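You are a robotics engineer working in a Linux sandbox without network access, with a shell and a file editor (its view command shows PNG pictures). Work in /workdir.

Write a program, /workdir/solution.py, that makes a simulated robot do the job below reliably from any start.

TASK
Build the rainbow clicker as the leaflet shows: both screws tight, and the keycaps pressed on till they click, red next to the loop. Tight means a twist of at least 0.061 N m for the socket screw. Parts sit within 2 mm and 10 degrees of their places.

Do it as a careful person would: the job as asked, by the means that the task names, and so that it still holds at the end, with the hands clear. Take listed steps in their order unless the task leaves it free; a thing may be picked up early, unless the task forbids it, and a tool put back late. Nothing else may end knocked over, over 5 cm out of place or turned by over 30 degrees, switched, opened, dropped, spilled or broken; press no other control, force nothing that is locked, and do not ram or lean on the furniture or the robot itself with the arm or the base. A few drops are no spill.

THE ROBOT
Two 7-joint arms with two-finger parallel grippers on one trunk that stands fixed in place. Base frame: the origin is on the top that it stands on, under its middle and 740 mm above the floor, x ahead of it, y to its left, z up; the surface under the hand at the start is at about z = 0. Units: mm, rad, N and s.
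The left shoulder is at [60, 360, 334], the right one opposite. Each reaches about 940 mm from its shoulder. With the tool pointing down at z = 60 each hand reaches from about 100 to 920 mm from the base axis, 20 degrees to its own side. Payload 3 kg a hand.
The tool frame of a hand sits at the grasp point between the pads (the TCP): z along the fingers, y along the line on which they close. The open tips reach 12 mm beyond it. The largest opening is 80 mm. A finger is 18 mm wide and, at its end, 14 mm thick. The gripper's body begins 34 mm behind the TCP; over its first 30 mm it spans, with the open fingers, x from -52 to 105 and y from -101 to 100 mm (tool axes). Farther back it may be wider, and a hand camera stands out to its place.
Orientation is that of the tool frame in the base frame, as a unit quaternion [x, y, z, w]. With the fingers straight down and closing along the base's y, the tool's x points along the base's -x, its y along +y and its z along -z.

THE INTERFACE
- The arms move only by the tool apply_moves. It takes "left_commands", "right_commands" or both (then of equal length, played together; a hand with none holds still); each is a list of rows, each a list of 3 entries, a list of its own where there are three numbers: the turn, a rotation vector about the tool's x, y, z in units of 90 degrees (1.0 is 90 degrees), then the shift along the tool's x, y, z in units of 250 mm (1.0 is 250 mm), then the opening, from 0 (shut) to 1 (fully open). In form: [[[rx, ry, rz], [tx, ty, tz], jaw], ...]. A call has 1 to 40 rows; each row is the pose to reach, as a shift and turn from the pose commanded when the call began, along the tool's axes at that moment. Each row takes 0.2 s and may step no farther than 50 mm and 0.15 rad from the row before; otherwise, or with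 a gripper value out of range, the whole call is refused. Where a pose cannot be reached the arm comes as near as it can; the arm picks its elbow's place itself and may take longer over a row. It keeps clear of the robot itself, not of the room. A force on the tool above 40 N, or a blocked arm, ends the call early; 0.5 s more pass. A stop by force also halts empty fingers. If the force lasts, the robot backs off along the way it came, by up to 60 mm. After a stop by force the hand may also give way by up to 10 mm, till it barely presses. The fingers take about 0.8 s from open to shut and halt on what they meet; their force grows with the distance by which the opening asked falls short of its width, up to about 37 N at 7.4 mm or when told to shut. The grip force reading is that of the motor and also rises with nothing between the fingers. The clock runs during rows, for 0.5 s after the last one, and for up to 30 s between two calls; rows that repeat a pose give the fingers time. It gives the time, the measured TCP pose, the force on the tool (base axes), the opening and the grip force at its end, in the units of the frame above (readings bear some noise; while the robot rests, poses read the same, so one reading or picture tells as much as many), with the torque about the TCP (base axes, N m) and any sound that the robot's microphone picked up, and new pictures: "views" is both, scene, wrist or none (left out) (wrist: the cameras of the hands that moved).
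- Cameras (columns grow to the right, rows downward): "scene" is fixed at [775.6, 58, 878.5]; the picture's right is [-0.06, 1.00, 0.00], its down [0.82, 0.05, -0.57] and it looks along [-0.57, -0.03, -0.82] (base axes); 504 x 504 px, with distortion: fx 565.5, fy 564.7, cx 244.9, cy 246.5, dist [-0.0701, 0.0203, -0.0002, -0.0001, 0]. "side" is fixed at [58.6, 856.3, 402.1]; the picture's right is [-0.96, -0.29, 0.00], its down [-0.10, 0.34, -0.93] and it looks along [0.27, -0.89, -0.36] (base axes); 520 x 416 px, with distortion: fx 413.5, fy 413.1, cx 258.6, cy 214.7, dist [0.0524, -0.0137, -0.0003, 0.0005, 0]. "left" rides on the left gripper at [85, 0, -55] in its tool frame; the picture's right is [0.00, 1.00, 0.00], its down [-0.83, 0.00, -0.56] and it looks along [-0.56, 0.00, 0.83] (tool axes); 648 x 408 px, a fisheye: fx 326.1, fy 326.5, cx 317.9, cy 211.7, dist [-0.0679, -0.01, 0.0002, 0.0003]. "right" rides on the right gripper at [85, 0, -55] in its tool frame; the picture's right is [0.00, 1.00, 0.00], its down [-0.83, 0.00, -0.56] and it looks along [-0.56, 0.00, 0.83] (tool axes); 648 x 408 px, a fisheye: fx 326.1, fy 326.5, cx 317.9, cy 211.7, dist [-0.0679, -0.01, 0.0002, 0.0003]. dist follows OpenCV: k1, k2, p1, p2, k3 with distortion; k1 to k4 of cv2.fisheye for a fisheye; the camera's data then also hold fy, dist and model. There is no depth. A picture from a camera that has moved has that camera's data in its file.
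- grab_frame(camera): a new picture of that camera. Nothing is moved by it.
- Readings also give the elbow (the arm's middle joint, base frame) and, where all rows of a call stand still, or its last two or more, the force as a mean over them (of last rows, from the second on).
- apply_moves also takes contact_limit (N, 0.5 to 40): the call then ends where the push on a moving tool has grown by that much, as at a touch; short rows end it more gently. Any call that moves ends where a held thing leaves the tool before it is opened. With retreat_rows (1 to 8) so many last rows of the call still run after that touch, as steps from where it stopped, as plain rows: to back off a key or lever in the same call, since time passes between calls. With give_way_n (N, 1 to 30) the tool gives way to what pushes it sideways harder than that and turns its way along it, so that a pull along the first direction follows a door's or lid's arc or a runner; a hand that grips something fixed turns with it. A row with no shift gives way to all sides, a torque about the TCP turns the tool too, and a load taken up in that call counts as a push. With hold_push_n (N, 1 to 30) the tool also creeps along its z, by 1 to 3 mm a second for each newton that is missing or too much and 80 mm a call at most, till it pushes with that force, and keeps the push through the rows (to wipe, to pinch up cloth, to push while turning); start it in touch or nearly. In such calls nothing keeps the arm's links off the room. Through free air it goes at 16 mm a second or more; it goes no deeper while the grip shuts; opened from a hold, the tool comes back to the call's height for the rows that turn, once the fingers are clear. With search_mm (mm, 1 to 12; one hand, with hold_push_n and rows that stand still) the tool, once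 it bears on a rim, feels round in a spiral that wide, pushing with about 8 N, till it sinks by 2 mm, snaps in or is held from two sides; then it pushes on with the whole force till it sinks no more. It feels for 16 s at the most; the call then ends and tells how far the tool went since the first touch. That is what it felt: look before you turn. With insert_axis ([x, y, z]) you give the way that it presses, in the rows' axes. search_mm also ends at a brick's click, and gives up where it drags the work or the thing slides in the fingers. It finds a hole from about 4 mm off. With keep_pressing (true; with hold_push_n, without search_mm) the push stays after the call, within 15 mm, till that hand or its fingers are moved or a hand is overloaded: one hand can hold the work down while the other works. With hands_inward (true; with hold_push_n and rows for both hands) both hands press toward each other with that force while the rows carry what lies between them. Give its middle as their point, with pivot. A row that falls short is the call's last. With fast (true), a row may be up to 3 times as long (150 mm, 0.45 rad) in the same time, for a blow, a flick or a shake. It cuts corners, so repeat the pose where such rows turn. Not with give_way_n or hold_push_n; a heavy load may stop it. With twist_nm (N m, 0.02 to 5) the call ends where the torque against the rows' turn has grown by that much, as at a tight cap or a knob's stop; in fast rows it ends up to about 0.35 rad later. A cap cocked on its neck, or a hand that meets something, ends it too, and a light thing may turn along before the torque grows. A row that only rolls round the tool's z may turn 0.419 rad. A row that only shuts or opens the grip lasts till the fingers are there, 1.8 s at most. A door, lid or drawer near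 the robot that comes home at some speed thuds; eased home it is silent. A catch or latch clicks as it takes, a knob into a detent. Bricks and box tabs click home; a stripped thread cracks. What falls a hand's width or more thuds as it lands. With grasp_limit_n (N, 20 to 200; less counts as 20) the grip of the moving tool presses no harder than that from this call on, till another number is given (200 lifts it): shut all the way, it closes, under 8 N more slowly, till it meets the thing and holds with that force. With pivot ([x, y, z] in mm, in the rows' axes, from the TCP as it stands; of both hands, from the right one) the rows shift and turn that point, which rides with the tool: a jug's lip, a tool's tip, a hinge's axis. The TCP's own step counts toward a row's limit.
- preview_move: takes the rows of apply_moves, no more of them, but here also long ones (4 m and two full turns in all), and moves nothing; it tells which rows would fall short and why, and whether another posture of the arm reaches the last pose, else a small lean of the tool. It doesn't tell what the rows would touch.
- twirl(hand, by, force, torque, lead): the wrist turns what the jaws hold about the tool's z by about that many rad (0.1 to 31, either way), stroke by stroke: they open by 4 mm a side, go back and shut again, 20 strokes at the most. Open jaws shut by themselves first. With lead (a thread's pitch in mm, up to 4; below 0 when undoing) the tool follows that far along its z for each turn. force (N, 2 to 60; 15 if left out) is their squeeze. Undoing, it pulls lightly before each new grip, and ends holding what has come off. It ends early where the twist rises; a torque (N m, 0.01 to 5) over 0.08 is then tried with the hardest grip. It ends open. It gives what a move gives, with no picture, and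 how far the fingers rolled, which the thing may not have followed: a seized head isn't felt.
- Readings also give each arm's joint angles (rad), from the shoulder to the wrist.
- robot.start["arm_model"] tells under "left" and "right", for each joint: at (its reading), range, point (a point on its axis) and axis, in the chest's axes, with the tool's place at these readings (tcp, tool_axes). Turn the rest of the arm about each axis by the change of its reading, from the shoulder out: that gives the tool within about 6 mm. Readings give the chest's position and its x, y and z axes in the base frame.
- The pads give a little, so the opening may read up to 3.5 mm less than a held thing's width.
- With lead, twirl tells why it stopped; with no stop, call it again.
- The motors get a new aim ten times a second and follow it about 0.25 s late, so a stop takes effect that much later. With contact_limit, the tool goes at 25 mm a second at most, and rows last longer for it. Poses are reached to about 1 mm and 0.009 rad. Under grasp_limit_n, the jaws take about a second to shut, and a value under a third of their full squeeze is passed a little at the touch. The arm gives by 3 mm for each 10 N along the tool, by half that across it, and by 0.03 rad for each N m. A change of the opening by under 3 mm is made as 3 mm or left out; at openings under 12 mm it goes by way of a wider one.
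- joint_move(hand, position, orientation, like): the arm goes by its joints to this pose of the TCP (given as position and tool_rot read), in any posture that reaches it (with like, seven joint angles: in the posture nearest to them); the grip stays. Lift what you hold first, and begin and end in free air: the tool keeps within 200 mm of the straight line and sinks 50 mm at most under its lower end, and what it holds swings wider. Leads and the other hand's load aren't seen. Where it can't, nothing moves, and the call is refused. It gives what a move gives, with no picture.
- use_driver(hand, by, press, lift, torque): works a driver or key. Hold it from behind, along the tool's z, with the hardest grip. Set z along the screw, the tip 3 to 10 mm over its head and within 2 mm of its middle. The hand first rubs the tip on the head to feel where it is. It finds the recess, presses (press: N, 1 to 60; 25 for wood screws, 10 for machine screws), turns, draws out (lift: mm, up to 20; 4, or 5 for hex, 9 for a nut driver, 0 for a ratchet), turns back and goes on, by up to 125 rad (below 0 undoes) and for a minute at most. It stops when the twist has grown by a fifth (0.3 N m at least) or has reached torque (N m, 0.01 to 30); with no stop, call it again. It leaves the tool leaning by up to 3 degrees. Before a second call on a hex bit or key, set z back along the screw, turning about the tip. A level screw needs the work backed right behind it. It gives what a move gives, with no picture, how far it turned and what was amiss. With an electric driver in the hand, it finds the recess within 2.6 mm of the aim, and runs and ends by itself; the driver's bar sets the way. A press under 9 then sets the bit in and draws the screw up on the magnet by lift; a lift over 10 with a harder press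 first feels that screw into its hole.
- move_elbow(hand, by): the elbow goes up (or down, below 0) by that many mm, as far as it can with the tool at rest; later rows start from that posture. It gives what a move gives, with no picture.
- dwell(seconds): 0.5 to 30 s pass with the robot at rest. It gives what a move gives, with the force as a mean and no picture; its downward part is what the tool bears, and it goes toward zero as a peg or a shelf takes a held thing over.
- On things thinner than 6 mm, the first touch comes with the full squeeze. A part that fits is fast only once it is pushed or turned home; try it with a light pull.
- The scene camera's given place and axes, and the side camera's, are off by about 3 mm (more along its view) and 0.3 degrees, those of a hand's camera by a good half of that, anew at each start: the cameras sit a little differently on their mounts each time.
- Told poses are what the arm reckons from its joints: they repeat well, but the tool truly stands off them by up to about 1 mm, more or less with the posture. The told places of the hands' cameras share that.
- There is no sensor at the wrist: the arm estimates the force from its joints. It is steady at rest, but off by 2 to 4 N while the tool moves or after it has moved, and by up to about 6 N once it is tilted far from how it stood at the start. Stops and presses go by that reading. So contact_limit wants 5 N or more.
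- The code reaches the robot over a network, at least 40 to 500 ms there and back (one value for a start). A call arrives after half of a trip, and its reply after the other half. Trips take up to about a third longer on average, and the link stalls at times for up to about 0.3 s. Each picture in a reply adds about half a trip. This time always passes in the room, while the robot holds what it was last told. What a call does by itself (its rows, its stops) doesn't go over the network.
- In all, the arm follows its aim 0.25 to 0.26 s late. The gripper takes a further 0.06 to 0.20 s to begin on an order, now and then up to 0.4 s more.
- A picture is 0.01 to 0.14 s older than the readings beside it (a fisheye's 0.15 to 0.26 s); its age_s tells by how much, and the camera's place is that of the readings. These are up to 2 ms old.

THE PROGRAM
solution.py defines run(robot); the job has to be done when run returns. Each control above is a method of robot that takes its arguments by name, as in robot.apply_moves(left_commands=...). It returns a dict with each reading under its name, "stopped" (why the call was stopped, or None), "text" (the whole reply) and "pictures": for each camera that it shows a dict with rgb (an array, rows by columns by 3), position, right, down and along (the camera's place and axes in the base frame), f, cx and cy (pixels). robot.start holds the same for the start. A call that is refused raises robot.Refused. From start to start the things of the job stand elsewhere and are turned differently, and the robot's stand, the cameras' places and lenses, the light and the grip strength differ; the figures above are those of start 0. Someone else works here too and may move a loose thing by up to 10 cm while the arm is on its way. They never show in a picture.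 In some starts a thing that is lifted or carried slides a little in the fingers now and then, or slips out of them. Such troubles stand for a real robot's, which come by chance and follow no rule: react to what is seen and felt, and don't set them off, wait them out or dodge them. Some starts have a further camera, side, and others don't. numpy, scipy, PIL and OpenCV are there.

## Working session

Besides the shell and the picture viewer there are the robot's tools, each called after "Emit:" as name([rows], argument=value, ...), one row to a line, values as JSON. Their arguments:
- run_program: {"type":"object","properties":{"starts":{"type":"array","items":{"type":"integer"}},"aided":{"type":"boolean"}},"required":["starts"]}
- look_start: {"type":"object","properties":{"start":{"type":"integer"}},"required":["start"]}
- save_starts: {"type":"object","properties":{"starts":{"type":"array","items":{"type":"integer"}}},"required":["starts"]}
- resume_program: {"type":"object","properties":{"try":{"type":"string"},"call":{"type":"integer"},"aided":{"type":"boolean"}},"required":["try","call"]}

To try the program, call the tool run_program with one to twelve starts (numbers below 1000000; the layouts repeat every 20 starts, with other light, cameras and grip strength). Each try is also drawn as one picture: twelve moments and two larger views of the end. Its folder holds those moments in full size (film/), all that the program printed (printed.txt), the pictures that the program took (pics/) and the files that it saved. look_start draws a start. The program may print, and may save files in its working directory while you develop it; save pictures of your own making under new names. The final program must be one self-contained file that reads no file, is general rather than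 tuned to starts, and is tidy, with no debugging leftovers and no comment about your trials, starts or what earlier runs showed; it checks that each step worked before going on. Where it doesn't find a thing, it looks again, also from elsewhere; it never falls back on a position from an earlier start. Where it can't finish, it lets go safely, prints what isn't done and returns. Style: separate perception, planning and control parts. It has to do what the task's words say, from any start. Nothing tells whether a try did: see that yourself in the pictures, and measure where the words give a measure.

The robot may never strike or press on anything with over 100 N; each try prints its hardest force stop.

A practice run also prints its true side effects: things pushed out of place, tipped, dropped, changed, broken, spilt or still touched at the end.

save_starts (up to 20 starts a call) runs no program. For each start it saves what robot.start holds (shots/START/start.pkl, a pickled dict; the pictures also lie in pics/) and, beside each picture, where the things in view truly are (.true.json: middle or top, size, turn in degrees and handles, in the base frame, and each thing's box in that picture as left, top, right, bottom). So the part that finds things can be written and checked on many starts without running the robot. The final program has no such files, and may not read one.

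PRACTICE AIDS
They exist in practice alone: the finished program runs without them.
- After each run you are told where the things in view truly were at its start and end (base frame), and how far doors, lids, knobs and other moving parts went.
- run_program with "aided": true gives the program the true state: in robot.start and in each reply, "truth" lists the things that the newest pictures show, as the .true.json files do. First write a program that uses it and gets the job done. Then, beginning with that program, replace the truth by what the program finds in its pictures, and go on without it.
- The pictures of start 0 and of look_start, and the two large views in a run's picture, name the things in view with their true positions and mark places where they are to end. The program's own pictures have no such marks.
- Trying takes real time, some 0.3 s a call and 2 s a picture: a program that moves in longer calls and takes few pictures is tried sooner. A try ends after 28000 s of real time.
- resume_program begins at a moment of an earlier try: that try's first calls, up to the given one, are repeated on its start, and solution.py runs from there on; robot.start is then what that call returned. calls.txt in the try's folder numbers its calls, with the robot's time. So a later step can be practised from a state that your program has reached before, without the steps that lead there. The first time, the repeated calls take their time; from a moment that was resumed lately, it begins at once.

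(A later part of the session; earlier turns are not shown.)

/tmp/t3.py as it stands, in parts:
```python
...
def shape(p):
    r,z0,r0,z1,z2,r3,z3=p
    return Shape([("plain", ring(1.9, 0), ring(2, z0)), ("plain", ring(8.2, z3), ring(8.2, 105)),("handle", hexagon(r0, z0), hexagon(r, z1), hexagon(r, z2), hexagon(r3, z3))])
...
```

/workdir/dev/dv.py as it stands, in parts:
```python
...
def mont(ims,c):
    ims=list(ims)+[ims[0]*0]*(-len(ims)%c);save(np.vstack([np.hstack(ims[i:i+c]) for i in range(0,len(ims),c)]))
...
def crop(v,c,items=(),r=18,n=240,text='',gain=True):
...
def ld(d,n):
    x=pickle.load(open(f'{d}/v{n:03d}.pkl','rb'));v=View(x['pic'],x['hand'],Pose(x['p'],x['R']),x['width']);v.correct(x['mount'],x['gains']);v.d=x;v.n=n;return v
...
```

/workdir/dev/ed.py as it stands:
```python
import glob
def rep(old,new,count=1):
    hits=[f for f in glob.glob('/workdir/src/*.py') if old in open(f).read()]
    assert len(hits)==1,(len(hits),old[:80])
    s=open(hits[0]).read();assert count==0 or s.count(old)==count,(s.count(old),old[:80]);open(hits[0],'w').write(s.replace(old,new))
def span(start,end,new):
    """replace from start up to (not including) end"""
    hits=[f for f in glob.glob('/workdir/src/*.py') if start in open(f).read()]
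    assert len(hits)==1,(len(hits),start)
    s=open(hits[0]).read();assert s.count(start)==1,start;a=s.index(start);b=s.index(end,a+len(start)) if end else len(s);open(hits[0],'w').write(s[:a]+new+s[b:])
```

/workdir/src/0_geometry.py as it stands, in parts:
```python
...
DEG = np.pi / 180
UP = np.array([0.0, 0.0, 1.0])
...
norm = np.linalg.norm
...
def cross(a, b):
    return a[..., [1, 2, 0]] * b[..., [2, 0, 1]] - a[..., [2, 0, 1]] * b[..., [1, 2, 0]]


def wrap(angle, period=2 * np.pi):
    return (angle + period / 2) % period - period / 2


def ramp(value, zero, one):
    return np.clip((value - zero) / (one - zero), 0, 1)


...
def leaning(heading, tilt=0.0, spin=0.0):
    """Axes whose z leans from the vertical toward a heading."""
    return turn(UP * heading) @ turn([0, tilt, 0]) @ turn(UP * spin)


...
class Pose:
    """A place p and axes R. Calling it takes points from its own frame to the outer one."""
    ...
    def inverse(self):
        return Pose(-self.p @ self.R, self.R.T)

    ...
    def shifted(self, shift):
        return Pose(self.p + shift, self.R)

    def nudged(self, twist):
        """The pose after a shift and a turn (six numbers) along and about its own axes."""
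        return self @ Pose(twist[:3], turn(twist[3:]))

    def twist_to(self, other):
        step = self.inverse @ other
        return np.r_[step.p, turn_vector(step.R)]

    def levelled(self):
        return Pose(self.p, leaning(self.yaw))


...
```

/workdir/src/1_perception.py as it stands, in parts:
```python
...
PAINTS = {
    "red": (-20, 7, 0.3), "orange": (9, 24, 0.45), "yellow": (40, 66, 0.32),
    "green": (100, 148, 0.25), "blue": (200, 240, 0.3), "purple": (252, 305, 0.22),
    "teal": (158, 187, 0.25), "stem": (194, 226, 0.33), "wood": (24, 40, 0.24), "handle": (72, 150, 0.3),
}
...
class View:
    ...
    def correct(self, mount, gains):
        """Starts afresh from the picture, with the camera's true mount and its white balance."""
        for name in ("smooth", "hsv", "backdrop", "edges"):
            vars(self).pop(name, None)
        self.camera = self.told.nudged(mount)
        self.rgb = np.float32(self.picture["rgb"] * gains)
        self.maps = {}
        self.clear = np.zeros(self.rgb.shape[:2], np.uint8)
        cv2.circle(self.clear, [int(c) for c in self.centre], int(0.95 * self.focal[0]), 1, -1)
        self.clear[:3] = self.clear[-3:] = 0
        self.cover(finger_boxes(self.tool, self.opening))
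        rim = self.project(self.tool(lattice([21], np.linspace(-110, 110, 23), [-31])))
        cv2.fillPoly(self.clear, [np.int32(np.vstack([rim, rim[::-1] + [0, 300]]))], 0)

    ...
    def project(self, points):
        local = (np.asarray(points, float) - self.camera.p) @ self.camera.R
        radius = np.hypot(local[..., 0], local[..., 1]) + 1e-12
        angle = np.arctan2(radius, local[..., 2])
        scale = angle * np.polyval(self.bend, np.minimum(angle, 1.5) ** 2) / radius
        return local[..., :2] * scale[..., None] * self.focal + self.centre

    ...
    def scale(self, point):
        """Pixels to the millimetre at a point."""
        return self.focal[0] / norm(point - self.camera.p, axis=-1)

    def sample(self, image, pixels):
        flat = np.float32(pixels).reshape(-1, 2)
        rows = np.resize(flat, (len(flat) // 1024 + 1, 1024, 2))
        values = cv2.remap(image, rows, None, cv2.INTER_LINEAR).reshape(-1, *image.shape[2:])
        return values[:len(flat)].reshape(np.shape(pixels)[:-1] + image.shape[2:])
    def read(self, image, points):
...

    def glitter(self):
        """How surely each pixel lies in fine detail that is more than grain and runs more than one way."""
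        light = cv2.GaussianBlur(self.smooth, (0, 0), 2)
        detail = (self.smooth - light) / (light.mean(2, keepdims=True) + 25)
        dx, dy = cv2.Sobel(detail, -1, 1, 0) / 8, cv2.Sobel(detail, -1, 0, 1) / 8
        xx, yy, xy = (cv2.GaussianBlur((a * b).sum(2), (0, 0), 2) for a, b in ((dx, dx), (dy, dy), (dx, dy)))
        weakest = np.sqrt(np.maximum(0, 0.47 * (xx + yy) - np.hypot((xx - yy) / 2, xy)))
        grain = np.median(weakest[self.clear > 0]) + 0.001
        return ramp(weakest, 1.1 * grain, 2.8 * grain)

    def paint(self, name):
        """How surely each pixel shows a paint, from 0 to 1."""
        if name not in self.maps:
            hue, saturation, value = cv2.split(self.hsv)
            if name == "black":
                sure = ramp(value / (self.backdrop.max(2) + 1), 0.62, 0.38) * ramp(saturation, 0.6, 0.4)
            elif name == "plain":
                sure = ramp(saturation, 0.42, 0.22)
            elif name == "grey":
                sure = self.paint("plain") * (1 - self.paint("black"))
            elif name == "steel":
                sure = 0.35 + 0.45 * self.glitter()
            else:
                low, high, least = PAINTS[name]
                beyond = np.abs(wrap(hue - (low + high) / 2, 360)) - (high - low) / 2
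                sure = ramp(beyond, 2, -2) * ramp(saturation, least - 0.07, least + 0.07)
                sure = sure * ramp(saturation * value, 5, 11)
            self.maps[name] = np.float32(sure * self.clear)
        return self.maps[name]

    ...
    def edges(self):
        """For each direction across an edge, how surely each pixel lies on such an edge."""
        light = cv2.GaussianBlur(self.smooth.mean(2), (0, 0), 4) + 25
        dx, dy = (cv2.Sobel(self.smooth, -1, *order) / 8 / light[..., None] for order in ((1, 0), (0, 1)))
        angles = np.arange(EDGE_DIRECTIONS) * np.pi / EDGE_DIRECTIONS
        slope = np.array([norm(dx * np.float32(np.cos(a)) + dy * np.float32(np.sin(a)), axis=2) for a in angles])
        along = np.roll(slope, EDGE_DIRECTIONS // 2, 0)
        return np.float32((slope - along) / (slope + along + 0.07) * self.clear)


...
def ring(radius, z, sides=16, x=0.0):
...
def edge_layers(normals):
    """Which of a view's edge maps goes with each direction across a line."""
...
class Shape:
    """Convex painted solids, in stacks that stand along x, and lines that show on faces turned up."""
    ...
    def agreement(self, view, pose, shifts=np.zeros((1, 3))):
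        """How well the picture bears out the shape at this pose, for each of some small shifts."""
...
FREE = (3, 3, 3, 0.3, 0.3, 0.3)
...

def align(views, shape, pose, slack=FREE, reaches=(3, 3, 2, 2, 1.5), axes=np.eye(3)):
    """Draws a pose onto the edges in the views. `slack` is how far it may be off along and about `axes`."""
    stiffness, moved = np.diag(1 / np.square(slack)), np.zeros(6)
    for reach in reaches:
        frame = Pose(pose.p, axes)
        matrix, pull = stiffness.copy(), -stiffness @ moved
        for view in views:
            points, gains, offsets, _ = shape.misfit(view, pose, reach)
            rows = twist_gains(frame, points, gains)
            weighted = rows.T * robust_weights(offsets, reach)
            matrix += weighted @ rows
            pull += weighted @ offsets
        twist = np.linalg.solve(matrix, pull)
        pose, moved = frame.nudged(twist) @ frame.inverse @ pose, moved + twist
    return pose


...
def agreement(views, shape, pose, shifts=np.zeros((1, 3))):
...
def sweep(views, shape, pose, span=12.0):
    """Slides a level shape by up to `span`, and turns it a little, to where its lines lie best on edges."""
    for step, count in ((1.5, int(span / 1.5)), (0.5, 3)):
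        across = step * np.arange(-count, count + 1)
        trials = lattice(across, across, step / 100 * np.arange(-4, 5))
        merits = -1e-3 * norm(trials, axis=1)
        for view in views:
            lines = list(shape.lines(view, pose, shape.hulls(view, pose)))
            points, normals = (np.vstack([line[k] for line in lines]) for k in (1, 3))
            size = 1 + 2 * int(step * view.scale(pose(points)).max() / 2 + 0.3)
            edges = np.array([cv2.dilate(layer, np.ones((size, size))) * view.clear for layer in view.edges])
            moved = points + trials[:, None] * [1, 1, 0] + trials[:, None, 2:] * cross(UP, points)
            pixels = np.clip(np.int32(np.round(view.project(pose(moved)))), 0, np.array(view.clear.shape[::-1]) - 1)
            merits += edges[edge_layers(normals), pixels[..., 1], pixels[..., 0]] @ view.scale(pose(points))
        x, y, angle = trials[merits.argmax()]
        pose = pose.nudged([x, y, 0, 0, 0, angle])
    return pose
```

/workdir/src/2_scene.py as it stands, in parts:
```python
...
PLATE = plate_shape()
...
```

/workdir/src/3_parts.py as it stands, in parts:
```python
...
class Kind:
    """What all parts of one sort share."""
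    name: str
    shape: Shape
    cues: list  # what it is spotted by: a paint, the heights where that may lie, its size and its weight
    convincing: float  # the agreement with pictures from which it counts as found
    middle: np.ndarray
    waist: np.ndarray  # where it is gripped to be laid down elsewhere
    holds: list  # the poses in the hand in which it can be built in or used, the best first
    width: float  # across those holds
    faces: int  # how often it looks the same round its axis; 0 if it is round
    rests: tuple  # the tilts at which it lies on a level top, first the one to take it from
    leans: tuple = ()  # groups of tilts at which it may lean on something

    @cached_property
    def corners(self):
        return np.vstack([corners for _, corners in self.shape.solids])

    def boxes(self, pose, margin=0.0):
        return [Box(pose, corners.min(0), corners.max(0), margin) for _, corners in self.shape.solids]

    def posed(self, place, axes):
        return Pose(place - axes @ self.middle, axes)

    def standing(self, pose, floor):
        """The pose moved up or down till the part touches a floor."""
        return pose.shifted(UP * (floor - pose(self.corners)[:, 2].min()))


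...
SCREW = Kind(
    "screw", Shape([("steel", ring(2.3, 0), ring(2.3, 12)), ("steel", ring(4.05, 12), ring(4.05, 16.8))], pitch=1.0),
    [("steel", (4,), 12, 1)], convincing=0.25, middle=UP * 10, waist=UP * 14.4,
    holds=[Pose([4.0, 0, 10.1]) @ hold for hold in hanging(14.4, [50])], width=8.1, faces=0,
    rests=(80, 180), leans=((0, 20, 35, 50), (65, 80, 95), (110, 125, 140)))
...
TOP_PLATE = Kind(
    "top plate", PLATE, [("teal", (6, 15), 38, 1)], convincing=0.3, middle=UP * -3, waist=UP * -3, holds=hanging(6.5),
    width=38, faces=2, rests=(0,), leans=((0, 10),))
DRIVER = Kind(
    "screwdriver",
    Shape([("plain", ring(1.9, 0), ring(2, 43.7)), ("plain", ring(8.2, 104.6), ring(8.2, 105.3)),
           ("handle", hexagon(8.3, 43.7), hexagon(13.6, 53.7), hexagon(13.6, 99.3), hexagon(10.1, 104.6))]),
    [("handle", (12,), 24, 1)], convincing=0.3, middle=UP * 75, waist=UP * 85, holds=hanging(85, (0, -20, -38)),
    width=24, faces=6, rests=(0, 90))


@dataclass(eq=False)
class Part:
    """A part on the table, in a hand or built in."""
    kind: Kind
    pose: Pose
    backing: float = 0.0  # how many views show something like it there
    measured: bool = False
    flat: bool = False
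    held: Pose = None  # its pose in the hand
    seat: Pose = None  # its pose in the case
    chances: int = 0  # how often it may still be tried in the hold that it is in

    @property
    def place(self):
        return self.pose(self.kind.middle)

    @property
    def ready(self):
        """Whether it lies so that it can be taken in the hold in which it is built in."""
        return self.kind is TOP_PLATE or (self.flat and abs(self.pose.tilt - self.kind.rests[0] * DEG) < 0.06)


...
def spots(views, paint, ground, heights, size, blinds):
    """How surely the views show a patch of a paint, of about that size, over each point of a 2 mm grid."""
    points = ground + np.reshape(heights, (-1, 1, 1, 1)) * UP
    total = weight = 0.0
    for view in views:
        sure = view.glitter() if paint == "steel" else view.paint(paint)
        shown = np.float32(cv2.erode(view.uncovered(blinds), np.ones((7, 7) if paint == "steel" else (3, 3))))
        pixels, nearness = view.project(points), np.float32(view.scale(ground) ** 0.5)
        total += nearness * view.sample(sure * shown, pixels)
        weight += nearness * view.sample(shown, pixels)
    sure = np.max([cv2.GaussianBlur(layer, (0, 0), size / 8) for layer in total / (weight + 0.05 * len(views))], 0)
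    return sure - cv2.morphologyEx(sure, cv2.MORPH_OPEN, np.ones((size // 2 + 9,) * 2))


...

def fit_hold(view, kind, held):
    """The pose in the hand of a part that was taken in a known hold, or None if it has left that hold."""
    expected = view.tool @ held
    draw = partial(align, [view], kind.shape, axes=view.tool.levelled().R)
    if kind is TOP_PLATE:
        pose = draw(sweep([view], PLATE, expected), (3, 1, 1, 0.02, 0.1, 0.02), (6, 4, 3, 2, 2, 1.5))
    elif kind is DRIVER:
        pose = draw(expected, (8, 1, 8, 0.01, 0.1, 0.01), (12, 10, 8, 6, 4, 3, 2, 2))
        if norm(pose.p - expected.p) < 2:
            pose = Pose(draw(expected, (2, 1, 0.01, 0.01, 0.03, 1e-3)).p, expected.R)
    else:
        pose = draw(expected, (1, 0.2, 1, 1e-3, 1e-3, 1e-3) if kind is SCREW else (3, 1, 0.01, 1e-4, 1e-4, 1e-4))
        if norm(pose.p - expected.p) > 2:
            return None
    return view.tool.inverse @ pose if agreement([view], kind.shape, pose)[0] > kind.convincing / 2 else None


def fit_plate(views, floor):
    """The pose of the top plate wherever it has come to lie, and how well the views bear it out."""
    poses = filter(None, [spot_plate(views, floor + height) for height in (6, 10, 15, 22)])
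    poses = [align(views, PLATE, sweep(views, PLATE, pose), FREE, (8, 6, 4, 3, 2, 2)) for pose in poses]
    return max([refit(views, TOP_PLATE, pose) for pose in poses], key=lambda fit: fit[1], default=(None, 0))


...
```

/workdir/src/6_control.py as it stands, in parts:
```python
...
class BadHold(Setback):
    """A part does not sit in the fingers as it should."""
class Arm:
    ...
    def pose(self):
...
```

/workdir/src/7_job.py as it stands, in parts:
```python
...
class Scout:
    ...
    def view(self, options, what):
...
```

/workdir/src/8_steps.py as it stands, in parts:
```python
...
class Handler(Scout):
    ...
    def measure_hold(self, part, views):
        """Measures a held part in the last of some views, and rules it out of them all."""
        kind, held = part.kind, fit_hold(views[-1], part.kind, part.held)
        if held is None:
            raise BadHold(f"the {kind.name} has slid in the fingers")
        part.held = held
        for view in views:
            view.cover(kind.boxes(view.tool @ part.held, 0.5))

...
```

View /workdir/pics/a.png

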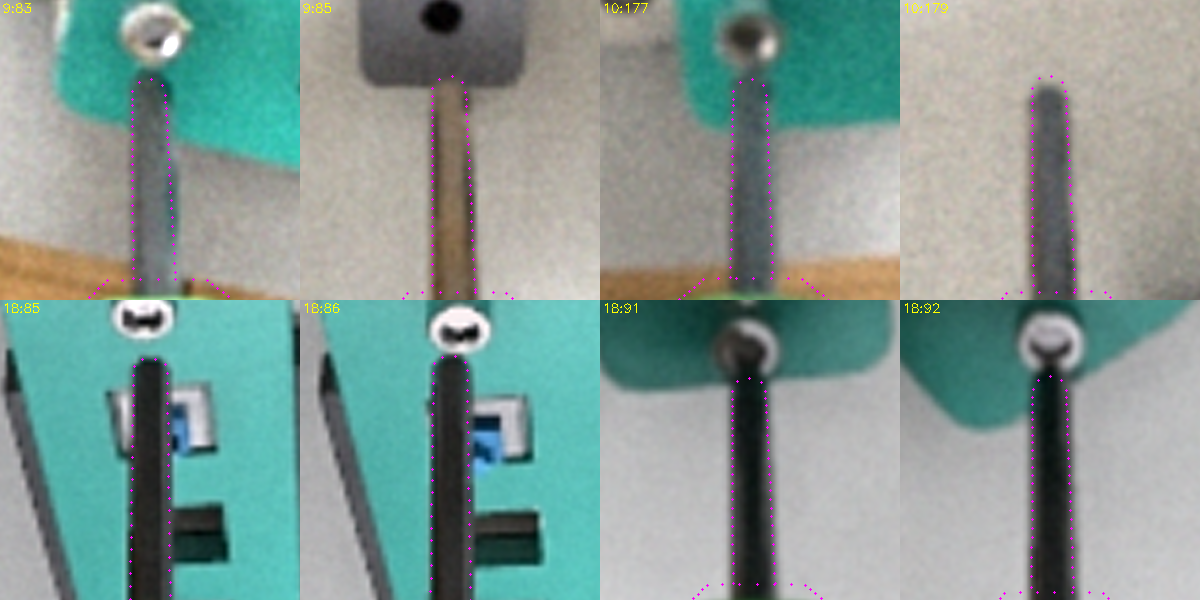

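```bash
cd /workdir && sed -n 24,37p src/2_scene.py && python - <<'E'
import sys;sys.path.insert(0,'dev')
from ed import *
rep('''        for name in ("smooth", "hsv", "backdrop", "edges"):
            vars(self).pop(name, None)
        self.camera = self.told.nudged(mount)
        self.rgb = np.float32(self.picture["rgb"] * gains)
        self.maps = {}
        self.clear = np.zeros(self.rgb.shape[:2], np.uint8)
''','''        for name in ("smooth", "edges"):
            vars(self).pop(name, None)
        self.camera, self.gains, self.maps = self.told.nudged(mount), np.float32(gains), {}
        self.clear = np.zeros(self.picture["rgb"].shape[:2], np.uint8)
''')
span('''    @cached_property
    def smooth(self):''','''    def glitter(self):''','''    @property
    def rgb(self):
        return np.float32(self.picture["rgb"] * self.gains)

    @cached_property
    def smooth(self):
        return cv2.GaussianBlur(self.rgb, (0, 0), 0.8)

''')
span('''    def paint(self, name):''','''    @cached_property
    def edges''','''    def tint(self, name):
        """How surely each pixel shows a paint, from 0 to 1."""
        hue, saturation, value = cv2.split(cv2.cvtColor(self.smooth, cv2.COLOR_RGB2HSV))
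        if name == "black":
            backdrop = cv2.medianBlur(np.uint8(np.minimum(value, 254)), 81)
            return ramp(value / (backdrop + 1), 0.62, 0.38) * ramp(saturation, 0.6, 0.4)
        if name == "plain":
            return ramp(saturation, 0.42, 0.22)
        if name == "grey":
            return self.tint("plain") * (1 - self.paint("black"))
        if name == "steel":
            return 0.35 + 0.45 * self.glitter()
        low, high, least = PAINTS[name]
        beyond = np.abs(wrap(hue - (low + high) / 2, 360)) - (high - low) / 2
        return ramp(beyond, 2, -2) * ramp(saturation, least - 0.07, least + 0.07) * ramp(saturation * value, 5, 11)

    def paint(self, name):
        """The tint of the clear pixels, kept for the next time."""
        if name not in self.maps:
            self.maps[name] = np.float32(self.tint(name) * self.clear)
        return self.maps[name]

''')
rep("return np.float32((slope - along) / (slope + along + 0.07) * self.clear)","return np.float16((slope - along) / (slope + along + 0.07) * self.clear)")
rep("edges = np.array([cv2.dilate(layer, np.ones((size, size))) * view.clear for layer in view.edges])","edges = np.array([cv2.dilate(layer, np.ones((size, size))) for layer in np.float32(view.edges)]) * view.clear")
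rep('''            moved = points + trials[:, None] * [1, 1, 0] + trials[:, None, 2:] * cross(UP, points)
            pixels = np.clip(np.int32(np.round(view.project(pose(moved)))), 0, np.array(view.clear.shape[::-1]) - 1)
            merits += edges[edge_layers(normals), pixels[..., 1], pixels[..., 0]] @ view.scale(pose(points))
''','''            for batch in np.array_split(np.arange(len(trials)), 9):
                moved = points + trials[batch, None] * [1, 1, 0] + trials[batch, None, 2:] * cross(UP, points)
                pixels = np.clip(np.int32(np.round(view.project(pose(moved)))), 0, np.array(edges.shape[:0:-1]) - 1)
                merits[batch] += edges[edge_layers(normals), pixels[..., 1], pixels[..., 0]] @ view.scale(pose(points))
''')
rep('''        sure = view.glitter() if paint == "steel" else view.paint(paint)
''','''        sure = view.glitter() if paint == "steel" else view.tint(paint)
''')
rep('''        pixels, nearness = view.project(points), np.float32(view.scale(ground) ** 0.5)
        total += nearness * view.sample(sure * shown, pixels)''','''        pixels = np.float32([view.project(ground + UP * height) for height in heights])
        nearness = np.float32(view.scale(ground) ** 0.5)
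        total += nearness * view.sample(np.float32(sure) * shown, pixels)''')
rep('''    points = ground + np.reshape(heights, (-1, 1, 1, 1)) * UP
''','')
E
grep -n "view.paint\|\.hsv\|\.backdrop" src/*.py; python /tmp/t5.py
```

```text
    return Shape(solids, marks + pads + [oblong(208, 38, 0, 5)], pitch=2)


PLATE = plate_shape()
LOOP = Shape(marks=[ring(9.3, -0.5), ring(4.3, -0.5)])
HOLDER = Shape([("black", square(22, 0, 3), square(22, HOLDER_HEIGHT, 3))], [ring(2.3, HOLDER_HEIGHT)], pitch=1)


def consensus(views, paint, points):
    """How surely the views that see each point show the paint there, and how many see it."""
    count = sum(view.sees(points) for view in views)
    return sum(view.read(view.paint(paint), points) for view in views) / np.maximum(count, 1), count


src/1_perception.py:244:                fill += total(view.paint(paint), grid[within]) - 0.6 * total(view.clear, grid[within])
src/1_perception.py:266:                sure = view.sample(view.paint(paint), scan)
src/2_scene.py:35:    return sum(view.read(view.paint(paint), points) for view in views) / np.maximum(count, 1), count
import 79 80 0.4
load 100 100 0.5
spot 165 148 0.9
search 224 200 1.4
kit 224 105 1.8
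leaf 224 151 2.3
cloth 224 169 2.5
furn 224 176 5.0
kit 224 115 6.2
furn 224 199 11.0
[254.  23.   4.] y-91 t0 top[344.  21.]0.00 scr[ 386. -214.]0.00 red[ 316. -178.]0.89 ora[ 236. -266.]0.86 yel[ 316. -132.]0.89 gre[ 230. -136.]0.88 blu[ 306. -242.]0.85 pur[ 172. -152.]0.83 swi[416.  48.]0.64 swi[252. 196.]0.64 swi[454. 216.]0.63 swi[210. 134.]0.60 swi[220. 186.]0.57 swi[146. 438.]0.33 swi[148. 272.]0.30 swi[ 152. -404.]0.27 scr[356. 208.]0.91 scr[418. 164.]0.84 scr[ 326. -346.]0.71 scr[ 324. -376.]0.68
sweep 224 114 11.2
0.6633842763090085
fit 224 146 12.8
```

```bash
cd /workdir && F='take see\|press \|elbow\|posture\|way to take'; awk '/STEP 5/,/STEP 6/' runs/027_start1/log.txt | grep -v "$F" | cut -c1-150 | head -24; echo;  awk '/STEP 6/,/STEP 7/' runs/027_start10/log.txt | grep -v "$F" | cut -c1-150 | head -24; echo; awk '/STEP 2/,/STEP 3/' runs/027_start18/log.txt | grep -v "$F" | cut -c1-150 | head -10
```

```text
 344.6 STEP 5 insert_switch 39.0 real 901
 357.3   fit switch [38, 39] [285.01 272.74   7.03] y-84.7 t123.0 s0.68 True TRUE [ 0.7  0.5 -1. ] y-85.0 t123
 357.3 SETBACK found no way to park v39
 384.2   take get at the switch right c187 [284.39 279.42   7.78] y-84.7 t180.0 [ 0.7  0.9  0.6  1.6 -0.6  0.8 -0.1] cpu2.1
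 386.1     pick v40 d [-0.5  -0.09 -0.  ] [0.9 0.  0.6] ag0.84 es0.83 TRUE [ 0.7 -0.  -1. ] y-85.0 t123
 395.8     grip 15.0 [-0.1  0.4  0. ] 30.0
 409.7   take lay the switch down right c106 [ 388.61 -165.8    16.44] y-150.0 t180.0 [ 0.1  0.3  0.3  2.7 -0.4  0.2  0.3] cpu5.8
 426.1   fit switch [41, 42] [ 382.88 -168.55   15.03] y-149.7 t123.0 s0.74 True TRUE [ 0.4 -0.4 -1. ] y-150.0 t123
 431.6   take get at the switch right c192 [ 388.8  -165.08   17.7 ] y-149.7 t165.0 [ 0.2  0.3  0.3  2.6 -0.2  0.6  0.1] cpu0.1
 432.7     pick v43 d [ 0.04  0.17 -0.  ] [-0.8 -0.  -0.5] ag0.67 es0.83 TRUE [ 0.4 -0.3 -1. ] y-150.0 t123
 442.3     grip 15.0 [0.3 1.2 2. ] 30.0
 452.0   take lay the switch down right c108 [ 389.22 -165.45   18.51] y-150.0 t165.0 [ 0.2  0.3  0.3  2.6 -0.2  0.6  0.1] cpu5.4
 468.4   fit switch [44, 45] [ 383.52 -168.66   15.03] y-149.2 t123.0 s0.66 True TRUE [-0.2 -0.3 -1. ] y-150.0 t123
 474.6   take get at the switch right c192 [ 389.41 -165.15   17.7 ] y-149.2 t165.0 [ 0.3  0.3  0.2  2.6 -0.1  0.6  0.1] cpu0.1
 475.8     pick v46 d [ 0.08 -0.28 -0.  ] [ 0.7 -0.   0.5] ag0.82 es0.97 TRUE [-0.1 -0.4 -1. ] y-150.0 t123
 480.8     grip 15.0 [-1.6  1.8  2.6] 30.2
 492.2   take lay the switch down right c108 [ 389.14 -165.49   17.95] y-150.0 t165.0 [ 0.3  0.3  0.2  2.6 -0.1  0.5  0.1] cpu5.9
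 507.7   fit switch [47, 48] [ 384.03 -169.27   15.03] y-149.0 t123.0 s0.60 True TRUE [ 0.3 -0.7 -1. ] y-150.0 t123
 513.0   take get at the switch right c192 [ 389.9  -165.74   17.7 ] y-149.0 t165.0 [ 0.4  0.3  0.1  2.6 -0.1  0.6  0. ] cpu0.1
 514.1     pick v49 d [ 0.21 -0.21 -0.  ] [ 1.  -0.   0.6] ag0.70 es0.99 TRUE [ 0.5 -0.7 -1. ] y-150.0 t123
 519.2     grip 15.0 [-1.3  1.2  1.8] 30.0
 527.6   take lay the switch down right c108 [ 389.06 -165.54   18.76] y-150.0 t165.0 [ 0.5  0.3  0.   2.6 -0.   0.5  0. ] cpu4.6
 543.4   fit switch [50, 51] [ 383.63 -168.82   15.03] y-151.2 t123.0 s0.63 True TRUE [-0.5 -0.9 -1. ] y-151.0 t123
 549.0   take get at the switch right c192 [ 389.64 -165.53   17.7 ] y-151.2 t165.0 [ 0.6  0.3 -0.1  2.6  0.1  0.5 -0. ] cpu0.1

 745.3 STEP 6 insert_switch 65.0 real 1271
 788.6   fit switch [78, 79] [ 72.88 268.11   3.34] y165.3 t123.0 s0.20 True TRUE [68.6 -7.1 -1.3] y-135.0 t123
 788.6    preview no left [ 78.   200.24  74.78] y90.0 t135.0 14 row 7: robot's body; short by 12.0 mm and 0.122 rad; another postur
 799.5   fit switch [78, 79, 80] [ 63.57 264.69  -3.54] y80.2 t47.7 s0.15 False TRUE [ 86.4 -12.5  -5.7] y-135.0 t123
 806.5   fit switch [78, 79, 80, 81] [ 60.27 273.47  -8.47] y71.8 t0.0 s0.15 True TRUE [ 88.7 -14.5  -3.8] y-135.0 t123
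 883.4   fit switch [92, 93] [154.3  253.63   3.34] y-44.2 t123.0 s0.57 True TRUE [ 0.3 -0.1 -1.3] y-135.0 t123
 889.3   take get at the switch left c262 [141.39 246.66  12.29] y135.8 t132.0 [ 0.   0.3  0.7  2.9 -0.3  0.9  0.3] cpu0.2
 890.4     pick v94 d [-0.29  0.07 -0.  ] [1.1 0.  0.7] ag0.10 es0.68 TRUE [ 0.   0.1 -1.3] y-135.0 t123
 890.4 SETBACK the switch is no longer where it was v94
 904.8   fit switch [95, 96] [151.29 442.49  -8.47] y0.2 t0.0 s0.14 True TRUE [  -2.3 -183.5   -3.8] y-135.0 t123
1030.7   fit switch [119, 120] [ 184.76 -619.46    3.34] y-89.3 t123.0 s-0.24 True TRUE [ 63.3 604.7  21.7] y4.0 t0
1056.1   fit switch [123, 124] [ 256.57 -764.87   -2.7 ] y153.8 t43.1 s-0.13 False TRUE [ -8.3 751.5  15.9] y4.0 t0
1141.5   fit switch [139, 140] [ 240.73 -742.85    0.32] y-38.1 t100.0 s-0.11 True TRUE [ 14.5 730.2  21.3] y4.0 t0
1168.6 GIVEUP TimeoutError()
1170.3 STEP 7 mount_plate  real 1648

 247.7 STEP 2 insert_switch -39.0 real 800
 264.5   fit switch [26, 27] [341.91  12.53   1.52] y62.5 t0.0 s0.70 True TRUE [ 0.1  0.5 -0.8] y62.0 t0
 267.6   take take the switch left c0 [341.91  12.53  20.92] y-27.5 t180.0 [ 0.7  0.3  0.1  2.5 -0.2  0.3 -2.6] cpu0.0
 268.8     pick v28 d [0.02 0.2  0.  ] [-0.  -0.  -0.4] ag0.81 es0.82 TRUE [-0.   0.3 -0.8] y62.0 t0
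 275.0     grip 12.9 [ 2.  -0.1 -0.6] 35.7
 279.4    STOP left the held thing left the tool None [ 2.6 -1.8  2.5] 0.0
 279.4 SETBACK the left arm was stopped: stopped in row 7 (left hand): the held thing left the tool; the commanded pose is now the measured one v28
 282.4 SETBACK neither hand can bring the switch to its place v28
 284.2 SETBACK neither hand can bring the switch to its place v28
 286.0 SETBACK neither hand can bring the switch to its place v28
```

```bash
cd /workdir && python - <<'E'
import sys;sys.path.insert(0,'dev')
from ed import *
rep('''def align(views, shape, pose, slack=FREE, reaches=(3, 3, 2, 2, 1.5), axes=np.eye(3)):
    """Draws a pose onto the edges in the views. `slack` is how far it may be off along and about `axes`."""''','''def align(views, shape, pose, slack=FREE, reaches=(3, 3, 2, 2, 1.5), axes=np.eye(3), pivot=(0, 0, 0)):
    """Draws a pose onto the edges in the views.

    `slack` is how far it may be off along `axes`, and about them round its own point `pivot`.
    """''')
rep("frame = Pose(pose.p, axes)\n","frame = Pose(pose(pivot), axes)\n")
E
grep -h "fit_hold" runs/02[5-7]_start{1,3,4,10,13,18}/log.txt 2>/dev/null | awk '{s=$0; gsub(/[\[\]]/," "); if ($5^2+$7^2>1.2 || $9^2>2) print s}' | cut -c1-120 | head -20
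cat > /tmp/t4.py <<'E'
exec(open('/workdir/dev/off.py').read())
ims=[]
for s,ns,dx in((9,[83,84,85],1.0),(10,[177,178,179],1.0),(18,[85,86,87],1.68),(18,[91,92],0)):
  held=None
  for n in ns:
    d=f'/workdir/runs/027_start{s}';v=ld(d,n);ax=v.tool.levelled().R
    e=v.tool@held if held else (v.tool@Pose(*v.d['held'][1:])).shifted(ax[:,0]*dx)
    r=align([v],DRIVER.shape,e,(.01, 1, 8, 0.01, 0.1, 0.01), (12, 10, 8, 6, 4, 3, 2, 2),ax,DRIVER.waist)
    held=h=v.tool.inverse@r
    print(s,n,(r.p-e.p)@ax,e.twist_to(r)[3:]/DEG,agreement([v],DRIVER.shape,r),'held tip',h.p,'handle',h(UP*85),[(t['centre']-r(UP*52.5)).round(1) for t in v.d['truth'] if 'driver' in t['name']])
    ims.append(crop(v,r(UP*6),[(DRIVER.shape,r)],r=10,n=200,text=f'{s}:{n}'))
mont(ims,6)
E
python /tmp/t4.py
```

```text
1549.0     fit_hold v177 d [1.41 0.18 2.62] [ 0.4  0.7 -0. ] ag0.68 es0.78 TRUE [-0.6 -0.4 -3.2] y-3.0 t0
1763.9     fit_hold v179 d [0.94 2.58 0.94] [ 1.  -2.2  0. ] ag0.69 es0.65 TRUE [-0.4  1.3 -3.1] y-86.0 t1
1916.6     fit_hold v180 d [ 0.5  -2.61  2.36] [-1.   1.6  0.1] ag0.63 es0.51 TRUE [-0.6  2.6 -4.6] y-86.0 t2
2067.0     fit_hold v181 d [ 1.83 -0.4   1.15] [-0.9 -1.7 -0.1] ag0.68 es0.70 TRUE [ 0.1  2.1 -4.7] y-86.0 t2
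2211.6     fit_hold v182 d [ 1.76 -0.56 -0.18] [-0.2 -1.7 -0.1] ag0.72 es0.74 TRUE [ 0.3  0.8 -3. ] y-86.0 t2
2211.6     fit_hold v182 d [ 1.59 -0.54 -0.  ] [-0.2 -1.3 -0. ] ag0.71 es0.74 TRUE [ 0.3  1.  -3.2] y-86.0 t2
2356.4     fit_hold v183 d [ 0.84  0.35 -0.14] [-0.3 -2.7  0. ] ag0.70 es0.70 TRUE [-0.8 -0.2 -2.6] y-26.0 t3
2356.4     fit_hold v183 d [0.84 0.32 0.  ] [-0.1 -2.3  0. ] ag0.69 es0.69 TRUE [-1.1  0.1 -2.8] y-26.0 t3
2490.4     fit_hold v189 d [-1.43  0.67 -2.75] [-0.6 -1.6 -0.1] ag0.55 es0.60 TRUE [-0.3  0.7 -1.5] y-115.0 t1
2551.0     fit_hold v195 d [-5.99  0.51 -0.21] [-0.1  1.  -0. ] ag0.65 es0.62 TRUE [ 5.3 -2.3 -0.3] y-116.0 t1
2842.7     fit_hold v247 d [0.72 0.55 2.64] [1.1 0.2 0.1] ag0.70 es0.75 TRUE [-0.4  0.2 -2.9] y-121.0 t0
 236.9     fit_hold v24 d [-1.2  -0.46  0.  ] [ 0. -0.  0.] ag0.56 es0.77 TRUE [ 0.8 -0.3  0.1] y-83.0 t1
 738.9     fit_hold v58 d [-1.12 -0.54  0.  ] [-0. -0. -0.] ag0.56 es0.94 TRUE [-0.1  0.9  0.2] y-174.0 t0
1058.0     fit_hold v85 d [ 1.91 -0.6   2.48] [1.3 0.6 0.1] ag0.78 es0.77 TRUE [-0.4 -0.5 -2.7] y-30.0 t0
1082.4     fit_hold v86 d [ 4.41 -0.01  1.81] [2.9 1.9 0.1] ag0.80 es0.62 TRUE [-1.2 -0.4 -2.7] y-30.0 t2
1254.1     fit_hold v87 d [ 0.04 -0.46  3.2 ] [ 0.6 -0.1  0. ] ag0.77 es0.68 TRUE [-0.3  1.  -2.4] y-83.0 t2
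1315.6     fit_hold v91 d [1.48 0.49 1.59] [-1.1 -0.3  0. ] ag0.82 es0.74 TRUE [-0.8 -0.9 -3.7] y-150.0 t1
1477.8     fit_hold v92 d [ 3.04 -0.74  1.03] [-1.5  1.6 -0.1] ag0.82 es0.72 TRUE [-1.  -0.5 -3.5] y-180.0 t3
1862.6     fit_hold v93 d [0.72 0.28 0.98] [-0.5  0.  -0.1] ag0.71 es0.70 TRUE [ 0.2 -0.7 -3.3] y-83.0 t1
1988.3     fit_hold v94 d [ 0.12 -1.14  1.45] [ 0.1  0.7 -0.1] ag0.71 es0.71 TRUE [ 0.6 -0.3 -3.6] y-83.0 t2
9 83 [-0.98 -0.01  0.45] [ 0.46  0.66 -0.01] [0.66] held tip [ 0.09  0.01 84.87] handle [ 1.07  0.69 -0.12] [array([ 0.6,  0.1, -0.7])]
9 84 [ 0.73 -0.    0.05] [-0.17 -0.49  0.04] [0.67] held tip [ 0.81  0.01 84.84] handle [ 1.07  0.44 -0.16] [array([0.4, 0.4, 0. ])]
9 85 [ 1.66 -0.33  1.88] [-0.16 -1.12 -0.18] [0.7] held tip [ 2.48  0.36 82.97] handle [ 1.09  0.56 -2.02] [array([-0.2, -0. , -2.5])]
10 177 [-0.75  0.19  0.35] [ 0.33  0.51 -0.12] [0.67] held tip [ 0.07 -0.19 85.32] handle [0.95 0.31 0.33] [array([ 0.8, -0.4, -1. ])]
10 178 [ 0.48 -0.42  0.86] [-0.29 -0.32 -0.15] [0.73] held tip [ 0.56  0.24 84.47] handle [ 0.96  0.3  -0.53] [array([ 0.4,  0.4, -0.1])]
10 179 [0.73 2.62 1.06] [ 1.41 -0.49  0.09] [0.68] held tip [ 1.31 -2.37 83.4 ] handle [ 0.98 -0.23 -1.57] [array([-0.3,  0.7, -1.8])]
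18 85 [ 2.66 -0.62  5.26] [1.67 0.7  0.03] [0.68] held tip [31.6   0.61 73.  ] handle [-0.36  0.28 -5.76] [array([-0.4, -2.6, -5.4])]
18 86 [4.44 0.07 2.07] [2.37 1.88 0.  ] [0.69] held tip [34.95  0.54 69.43] handle [-1.09  0.87 -7.56] [array([-1.3, -3. , -5.7])]
18 87 [ 1.07 -0.44  3.83] [ 0.83 -0.01  0.07] [0.73] held tip [34.28  0.98 65.51] handle [ -2.72   0.68 -11.02] [array([-3.2, -1.1, -5.8])]
18 91 [-0.99  0.44  0.08] [ 0.2  -0.99 -0.  ] [0.79] held tip [-1.4  -0.44 84.83] handle [ 0.28  0.68 -0.15] [array([-0.8,  0.2, -2.2])]
18 92 [ 3.05 -0.73  0.93] [-1.48  1.55 -0.04] [0.77] held tip [ 1.65  0.3  83.9 ] handle [ 0.28  0.53 -1.09] [array([-0.5,  0.5, -1.9])]
```

View /workdir/pics/a.png

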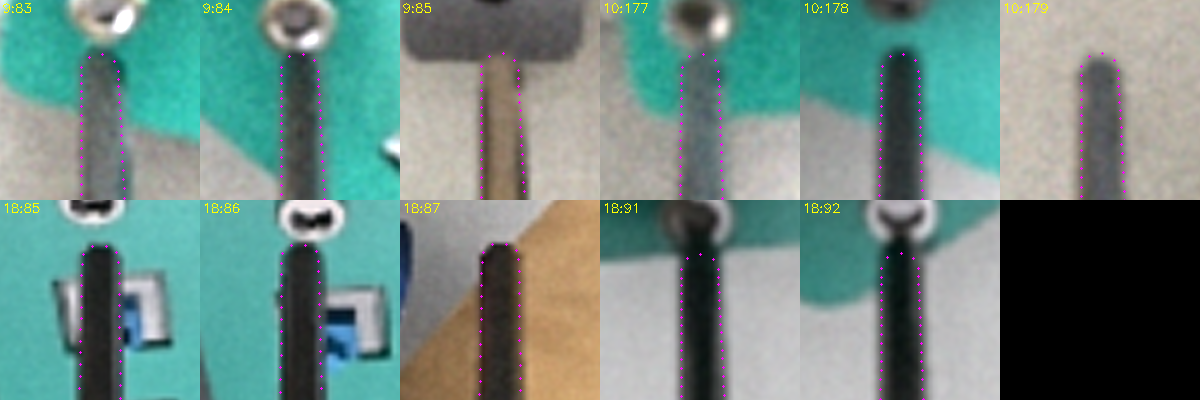

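```bash
cd /workdir && python - <<'E'
import sys;sys.path.insert(0,'dev')
from ed import *
rep('''def align(views, shape, pose, slack=FREE, reaches=(3, 3, 2, 2, 1.5), axes=np.eye(3), pivot=(0, 0, 0)):
    """Draws a pose onto the edges in the views.

    `slack` is how far it may be off along `axes`, and about them round its own point `pivot`.
    """''','''def align(views, shape, pose, slack=FREE, reaches=(3, 3, 2, 2, 1.5), axes=np.eye(3)):
    """Draws a pose onto the edges in the views. `slack` is how far it may be off along and about `axes`."""''')
rep("frame = Pose(pose(pivot), axes)\n","frame = Pose(pose.p, axes)\n")
span('def fit_hold(view, kind, held):','def fit_plate(','''def along_sight(pose, eye, height):
    """A pose moved along the line of sight through its origin till that is at a height."""
    return pose.shifted((pose.p - eye) * (height - pose.p[2]) / (pose.p[2] - eye[2]))


def fit_driver(view, expected):
    """The pose of the held screwdriver. One camera can hardly tell how far off it is, so that stays as expected."""
    def misfit(pose):
        return abs(np.ptp(view.tool.inverse(pose(DRIVER.corners))[:, 1]) - 0.5 - view.opening)

    expected = min(expected, expected @ Pose(R=leaning(30 * DEG)), key=misfit)
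    pose = align([view], DRIVER.shape, expected, (8, 1, 8, 0.01, 0.1, 0.01), (12, 10, 8, 6, 4, 3, 2, 2),
                 view.tool.levelled().R)
    if agreement([view], DRIVER.shape, pose)[0] < DRIVER.convincing:
        return None
    pose = align([view], DRIVER_TIP, pose, (0.4, 0.4, 0.01, 1e-4, 1e-4, 1e-4))
    return along_sight(pose, view.camera.p, expected.p[2]) if abs(pose.p[2] - expected.p[2]) < 5 else pose


def fit_hold(view, kind, held):
    """The pose of a part that was taken in a known hold, or None if it has left that hold."""
    expected = view.tool @ held
    draw = partial(align, [view], kind.shape, axes=view.tool.levelled().R)
    if kind is DRIVER:
        return fit_driver(view, expected)
    if kind is TOP_PLATE:
        pose = draw(sweep([view], PLATE, expected), (3, 1, 1, 0.02, 0.1, 0.02), (6, 4, 3, 2, 2, 1.5))
    else:
        pose = draw(expected, (1, 0.2, 1, 1e-3, 1e-3, 1e-3) if kind is SCREW else (3, 1, 0.01, 1e-4, 1e-4, 1e-4))
        if norm(pose.p - expected.p) > 2:
            return None
    return pose if agreement([view], kind.shape, pose)[0] > kind.convincing / 2 else None


''')
rep('''    width=24, faces=6, rests=(0, 90))
''','''    width=24, faces=6, rests=(0, 90))
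DRIVER_TIP = Shape([("plain", ring(1.7, 0), ring(2, 1), ring(2, 10))], pitch=0.4)
''')
rep('''        kind, held = part.kind, fit_hold(views[-1], part.kind, part.held)
        if held is None:
            raise BadHold(f"the {kind.name} has slid in the fingers")
        part.held = held
''','''        kind, pose = part.kind, fit_hold(views[-1], part.kind, part.held)
        if pose is None:
            raise BadHold(f"the {kind.name} has slid in the fingers")
        part.held = views[-1].tool.inverse @ pose
''')
E
cat > /tmp/t4.py <<'E'
exec(open('/workdir/dev/off.py').read())
ims=[]
for s,ns,dx in((9,[83,84,85],1.0),(10,[177,178,179],1.0),(18,[85,86,87],0),(18,[91,92],0)):
  held=None
  for n in ns:
    d=f'/workdir/runs/027_start{s}';v=ld(d,n);ax=v.tool.levelled().R
    e=v.tool@held if held else (v.tool@Pose(*v.d['held'][1:])).shifted(ax[:,0]*dx)
    r=fit_driver(v,e)
    held=h=v.tool.inverse@r
    print(s,n,(r.p-e.p)@ax,e.twist_to(r)[3:]/DEG,agreement([v],DRIVER.shape,r),'held tip',h.p,'handle',h(UP*85),[((t['centre']-r(UP*52.5))@ax).round(1) for t in v.d['truth'] if 'driver' in t['name']])
    ims.append(crop(v,r(UP*6),[(DRIVER.shape,r)],r=10,n=200,text=f'{s}:{n}'))
mont(ims,6)
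E
python /tmp/t4.py
```

```text
9 83 [-4.93 -0.04  0.  ] [ 1.6   4.63 30.13] [0.43] held tip [-3.86  0.04 85.32] handle [3.3  0.53 0.62] [array([ 0.7, -0.1, -0.1])]
9 84 [-1.01 -0.05  0.  ] [0.18 0.73 0.05] [0.45] held tip [-4.87  0.09 85.3 ] handle [3.35 0.27 0.7 ] [array([ 1.3, -0. ,  0.7])]
9 85 [ 5.7  -0.31  0.  ] [-3.53 -5.95 -0.07] [0.6] held tip [ 0.83  0.4  85.35] handle [-1.2   0.49  0.38] [array([ 2.1, -0.2, -0.1])]
10 177 [-5.56  0.25  0.  ] [ 1.78  5.47 30.16] [0.47] held tip [-4.74 -0.25 85.65] handle [3.8  0.17 1.08] [array([ 0.8, -0.5, -0.4])]
10 178 [ 0.5  -0.45  0.  ] [-0.83 -1.08 -0.07] [0.54] held tip [-4.24  0.2  85.66] handle [2.3  0.36 0.91] [array([1.5, 0.2, 1.2])]
10 179 [1.45 2.51 0.  ] [ 0.06 -2.28  0.02] [0.56] held tip [-2.79 -2.31 85.67] handle [ 0.88 -0.37  0.77] [array([ 0.9, -0.3,  0.5])]
18 85 [ 7.16 -0.71  8.07] [ 0.73 -0.06 29.93] [0.73] held tip [33.28  0.71 69.39] handle [ 2.85  0.34 -9.98] [array([-6.5,  0.5, -8.3])]
18 86 [ 2.56 -0.02  0.  ] [2.9  0.05 0.07] [0.76] held tip [35.65  0.73 68.44] handle [ 1.24  0.43 -9.29] [array([-5.2,  1.1, -6.4])]
18 87 [-3.56 -0.32  0.  ] [ 0.02 -0.18  0.06] [0.68] held tip [32.42  1.04 69.96] handle [-2.01  0.48 -7.75] [array([-1.4,  0.9, -2.6])]
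18 91 [-2.41  0.46  0.  ] [ 1.22 -2.14 30.09] [0.7] held tip [-2.82 -0.46 84.9 ] handle [1.35 0.49 0.01] [array([ 0.1,  0.7, -2. ])]
18 92 [ 0.16 -0.89  0.  ] [0.67 0.16 0.09] [0.56] held tip [-2.66  0.44 84.92] handle [1.81 0.4  0.04] [array([ 0.9,  0.7, -0.8])]
```

```bash
cd /workdir && python - <<'E'
import sys;sys.path.insert(0,'dev')
from ed import *
span('    def misfit(pose):\n        return abs(np.ptp','    if agreement([view], DRIVER.shape','''    fits = [align([view], DRIVER.shape, expected @ Pose(R=leaning(spin)), (8, 1, 8, 0.01, 0.1, 0.01),
                  (12, 10, 8, 6, 4, 3, 2, 2), view.tool.levelled().R) for spin in (0, 30 * DEG)]
    pose = max(fits, key=lambda fit: agreement([view], DRIVER.shape, fit)[0] - 0.02 * norm(fit.p - expected.p))
''')
E
python /tmp/t4.py
```

```text
9 83 [-0.81 -0.13  0.  ] [ 0.47  0.91 -0.09] [0.59] held tip [ 0.25  0.13 85.33] handle [1.6  0.82 0.34] [array([ 0.2,  0.1, -0.3])]
9 84 [-0.4   0.13  0.  ] [-0.22  0.03  0.03] [0.61] held tip [-0.15 -0.01 85.32] handle [1.24 0.37 0.33] [array([0.8, 0. , 0.5])]
9 85 [ 1.16 -0.34  0.  ] [-0.13 -2.3  -0.19] [0.72] held tip [ 1.01  0.34 85.33] handle [-1.02  0.51  0.36] [array([ 1.9, -0.2, -0.2])]
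10 177 [-1.2  0.2  0. ] [ 0.35  1.29 -0.19] [0.61] held tip [-0.38 -0.2  85.67] handle [1.66 0.32 0.7 ] [array([ 0.5, -0.4, -0.6])]
10 178 [-0.18 -0.51  0.  ] [-0.29 -0.29 -0.13] [0.6] held tip [-0.56  0.31 85.67] handle [1.06 0.39 0.69] [array([0.9, 0.2, 1.1])]
10 179 [0.33 2.69 0.  ] [ 1.31 -2.04  0.15] [0.71] held tip [-0.23 -2.38 85.66] handle [-1.65 -0.36  0.7 ] [array([ 1.4, -0.3,  0.5])]
18 85 [-0.27 -0.7   0.  ] [2.51 1.28 0.05] [0.74] held tip [29.09  0.7  79.52] handle [-4.27  0.48  1.35] [array([ 2.9,  0.5, -0.2])]
18 86 [8.07 0.09 5.58] [2.65 1.66 0.01] [0.74] held tip [34.51  0.58 71.34] handle [-3.06  0.55 -4.9 ] [array([-0.9,  1.1, -4. ])]
18 87 [-3.54 -0.46  0.  ] [ 0.4  -0.17  0.06] [0.7] held tip [31.31  1.04 72.86] handle [-6.6   0.49 -3.22] [array([ 3.2,  0.9, -0.4])]
18 91 [-0.17  0.45  0.  ] [-0.5  -0.59  0.04] [0.79] held tip [-0.58 -0.45 84.91] handle [-0.1   0.69 -0.08] [array([ 0.1,  0.8, -2.1])]
18 92 [ 2.13 -0.75  0.  ] [-1.38  1.51 -0.01] [0.77] held tip [ 1.54  0.3  84.91] handle [-0.86  0.52 -0.05] [array([ 0.9,  0.7, -0.9])]
```

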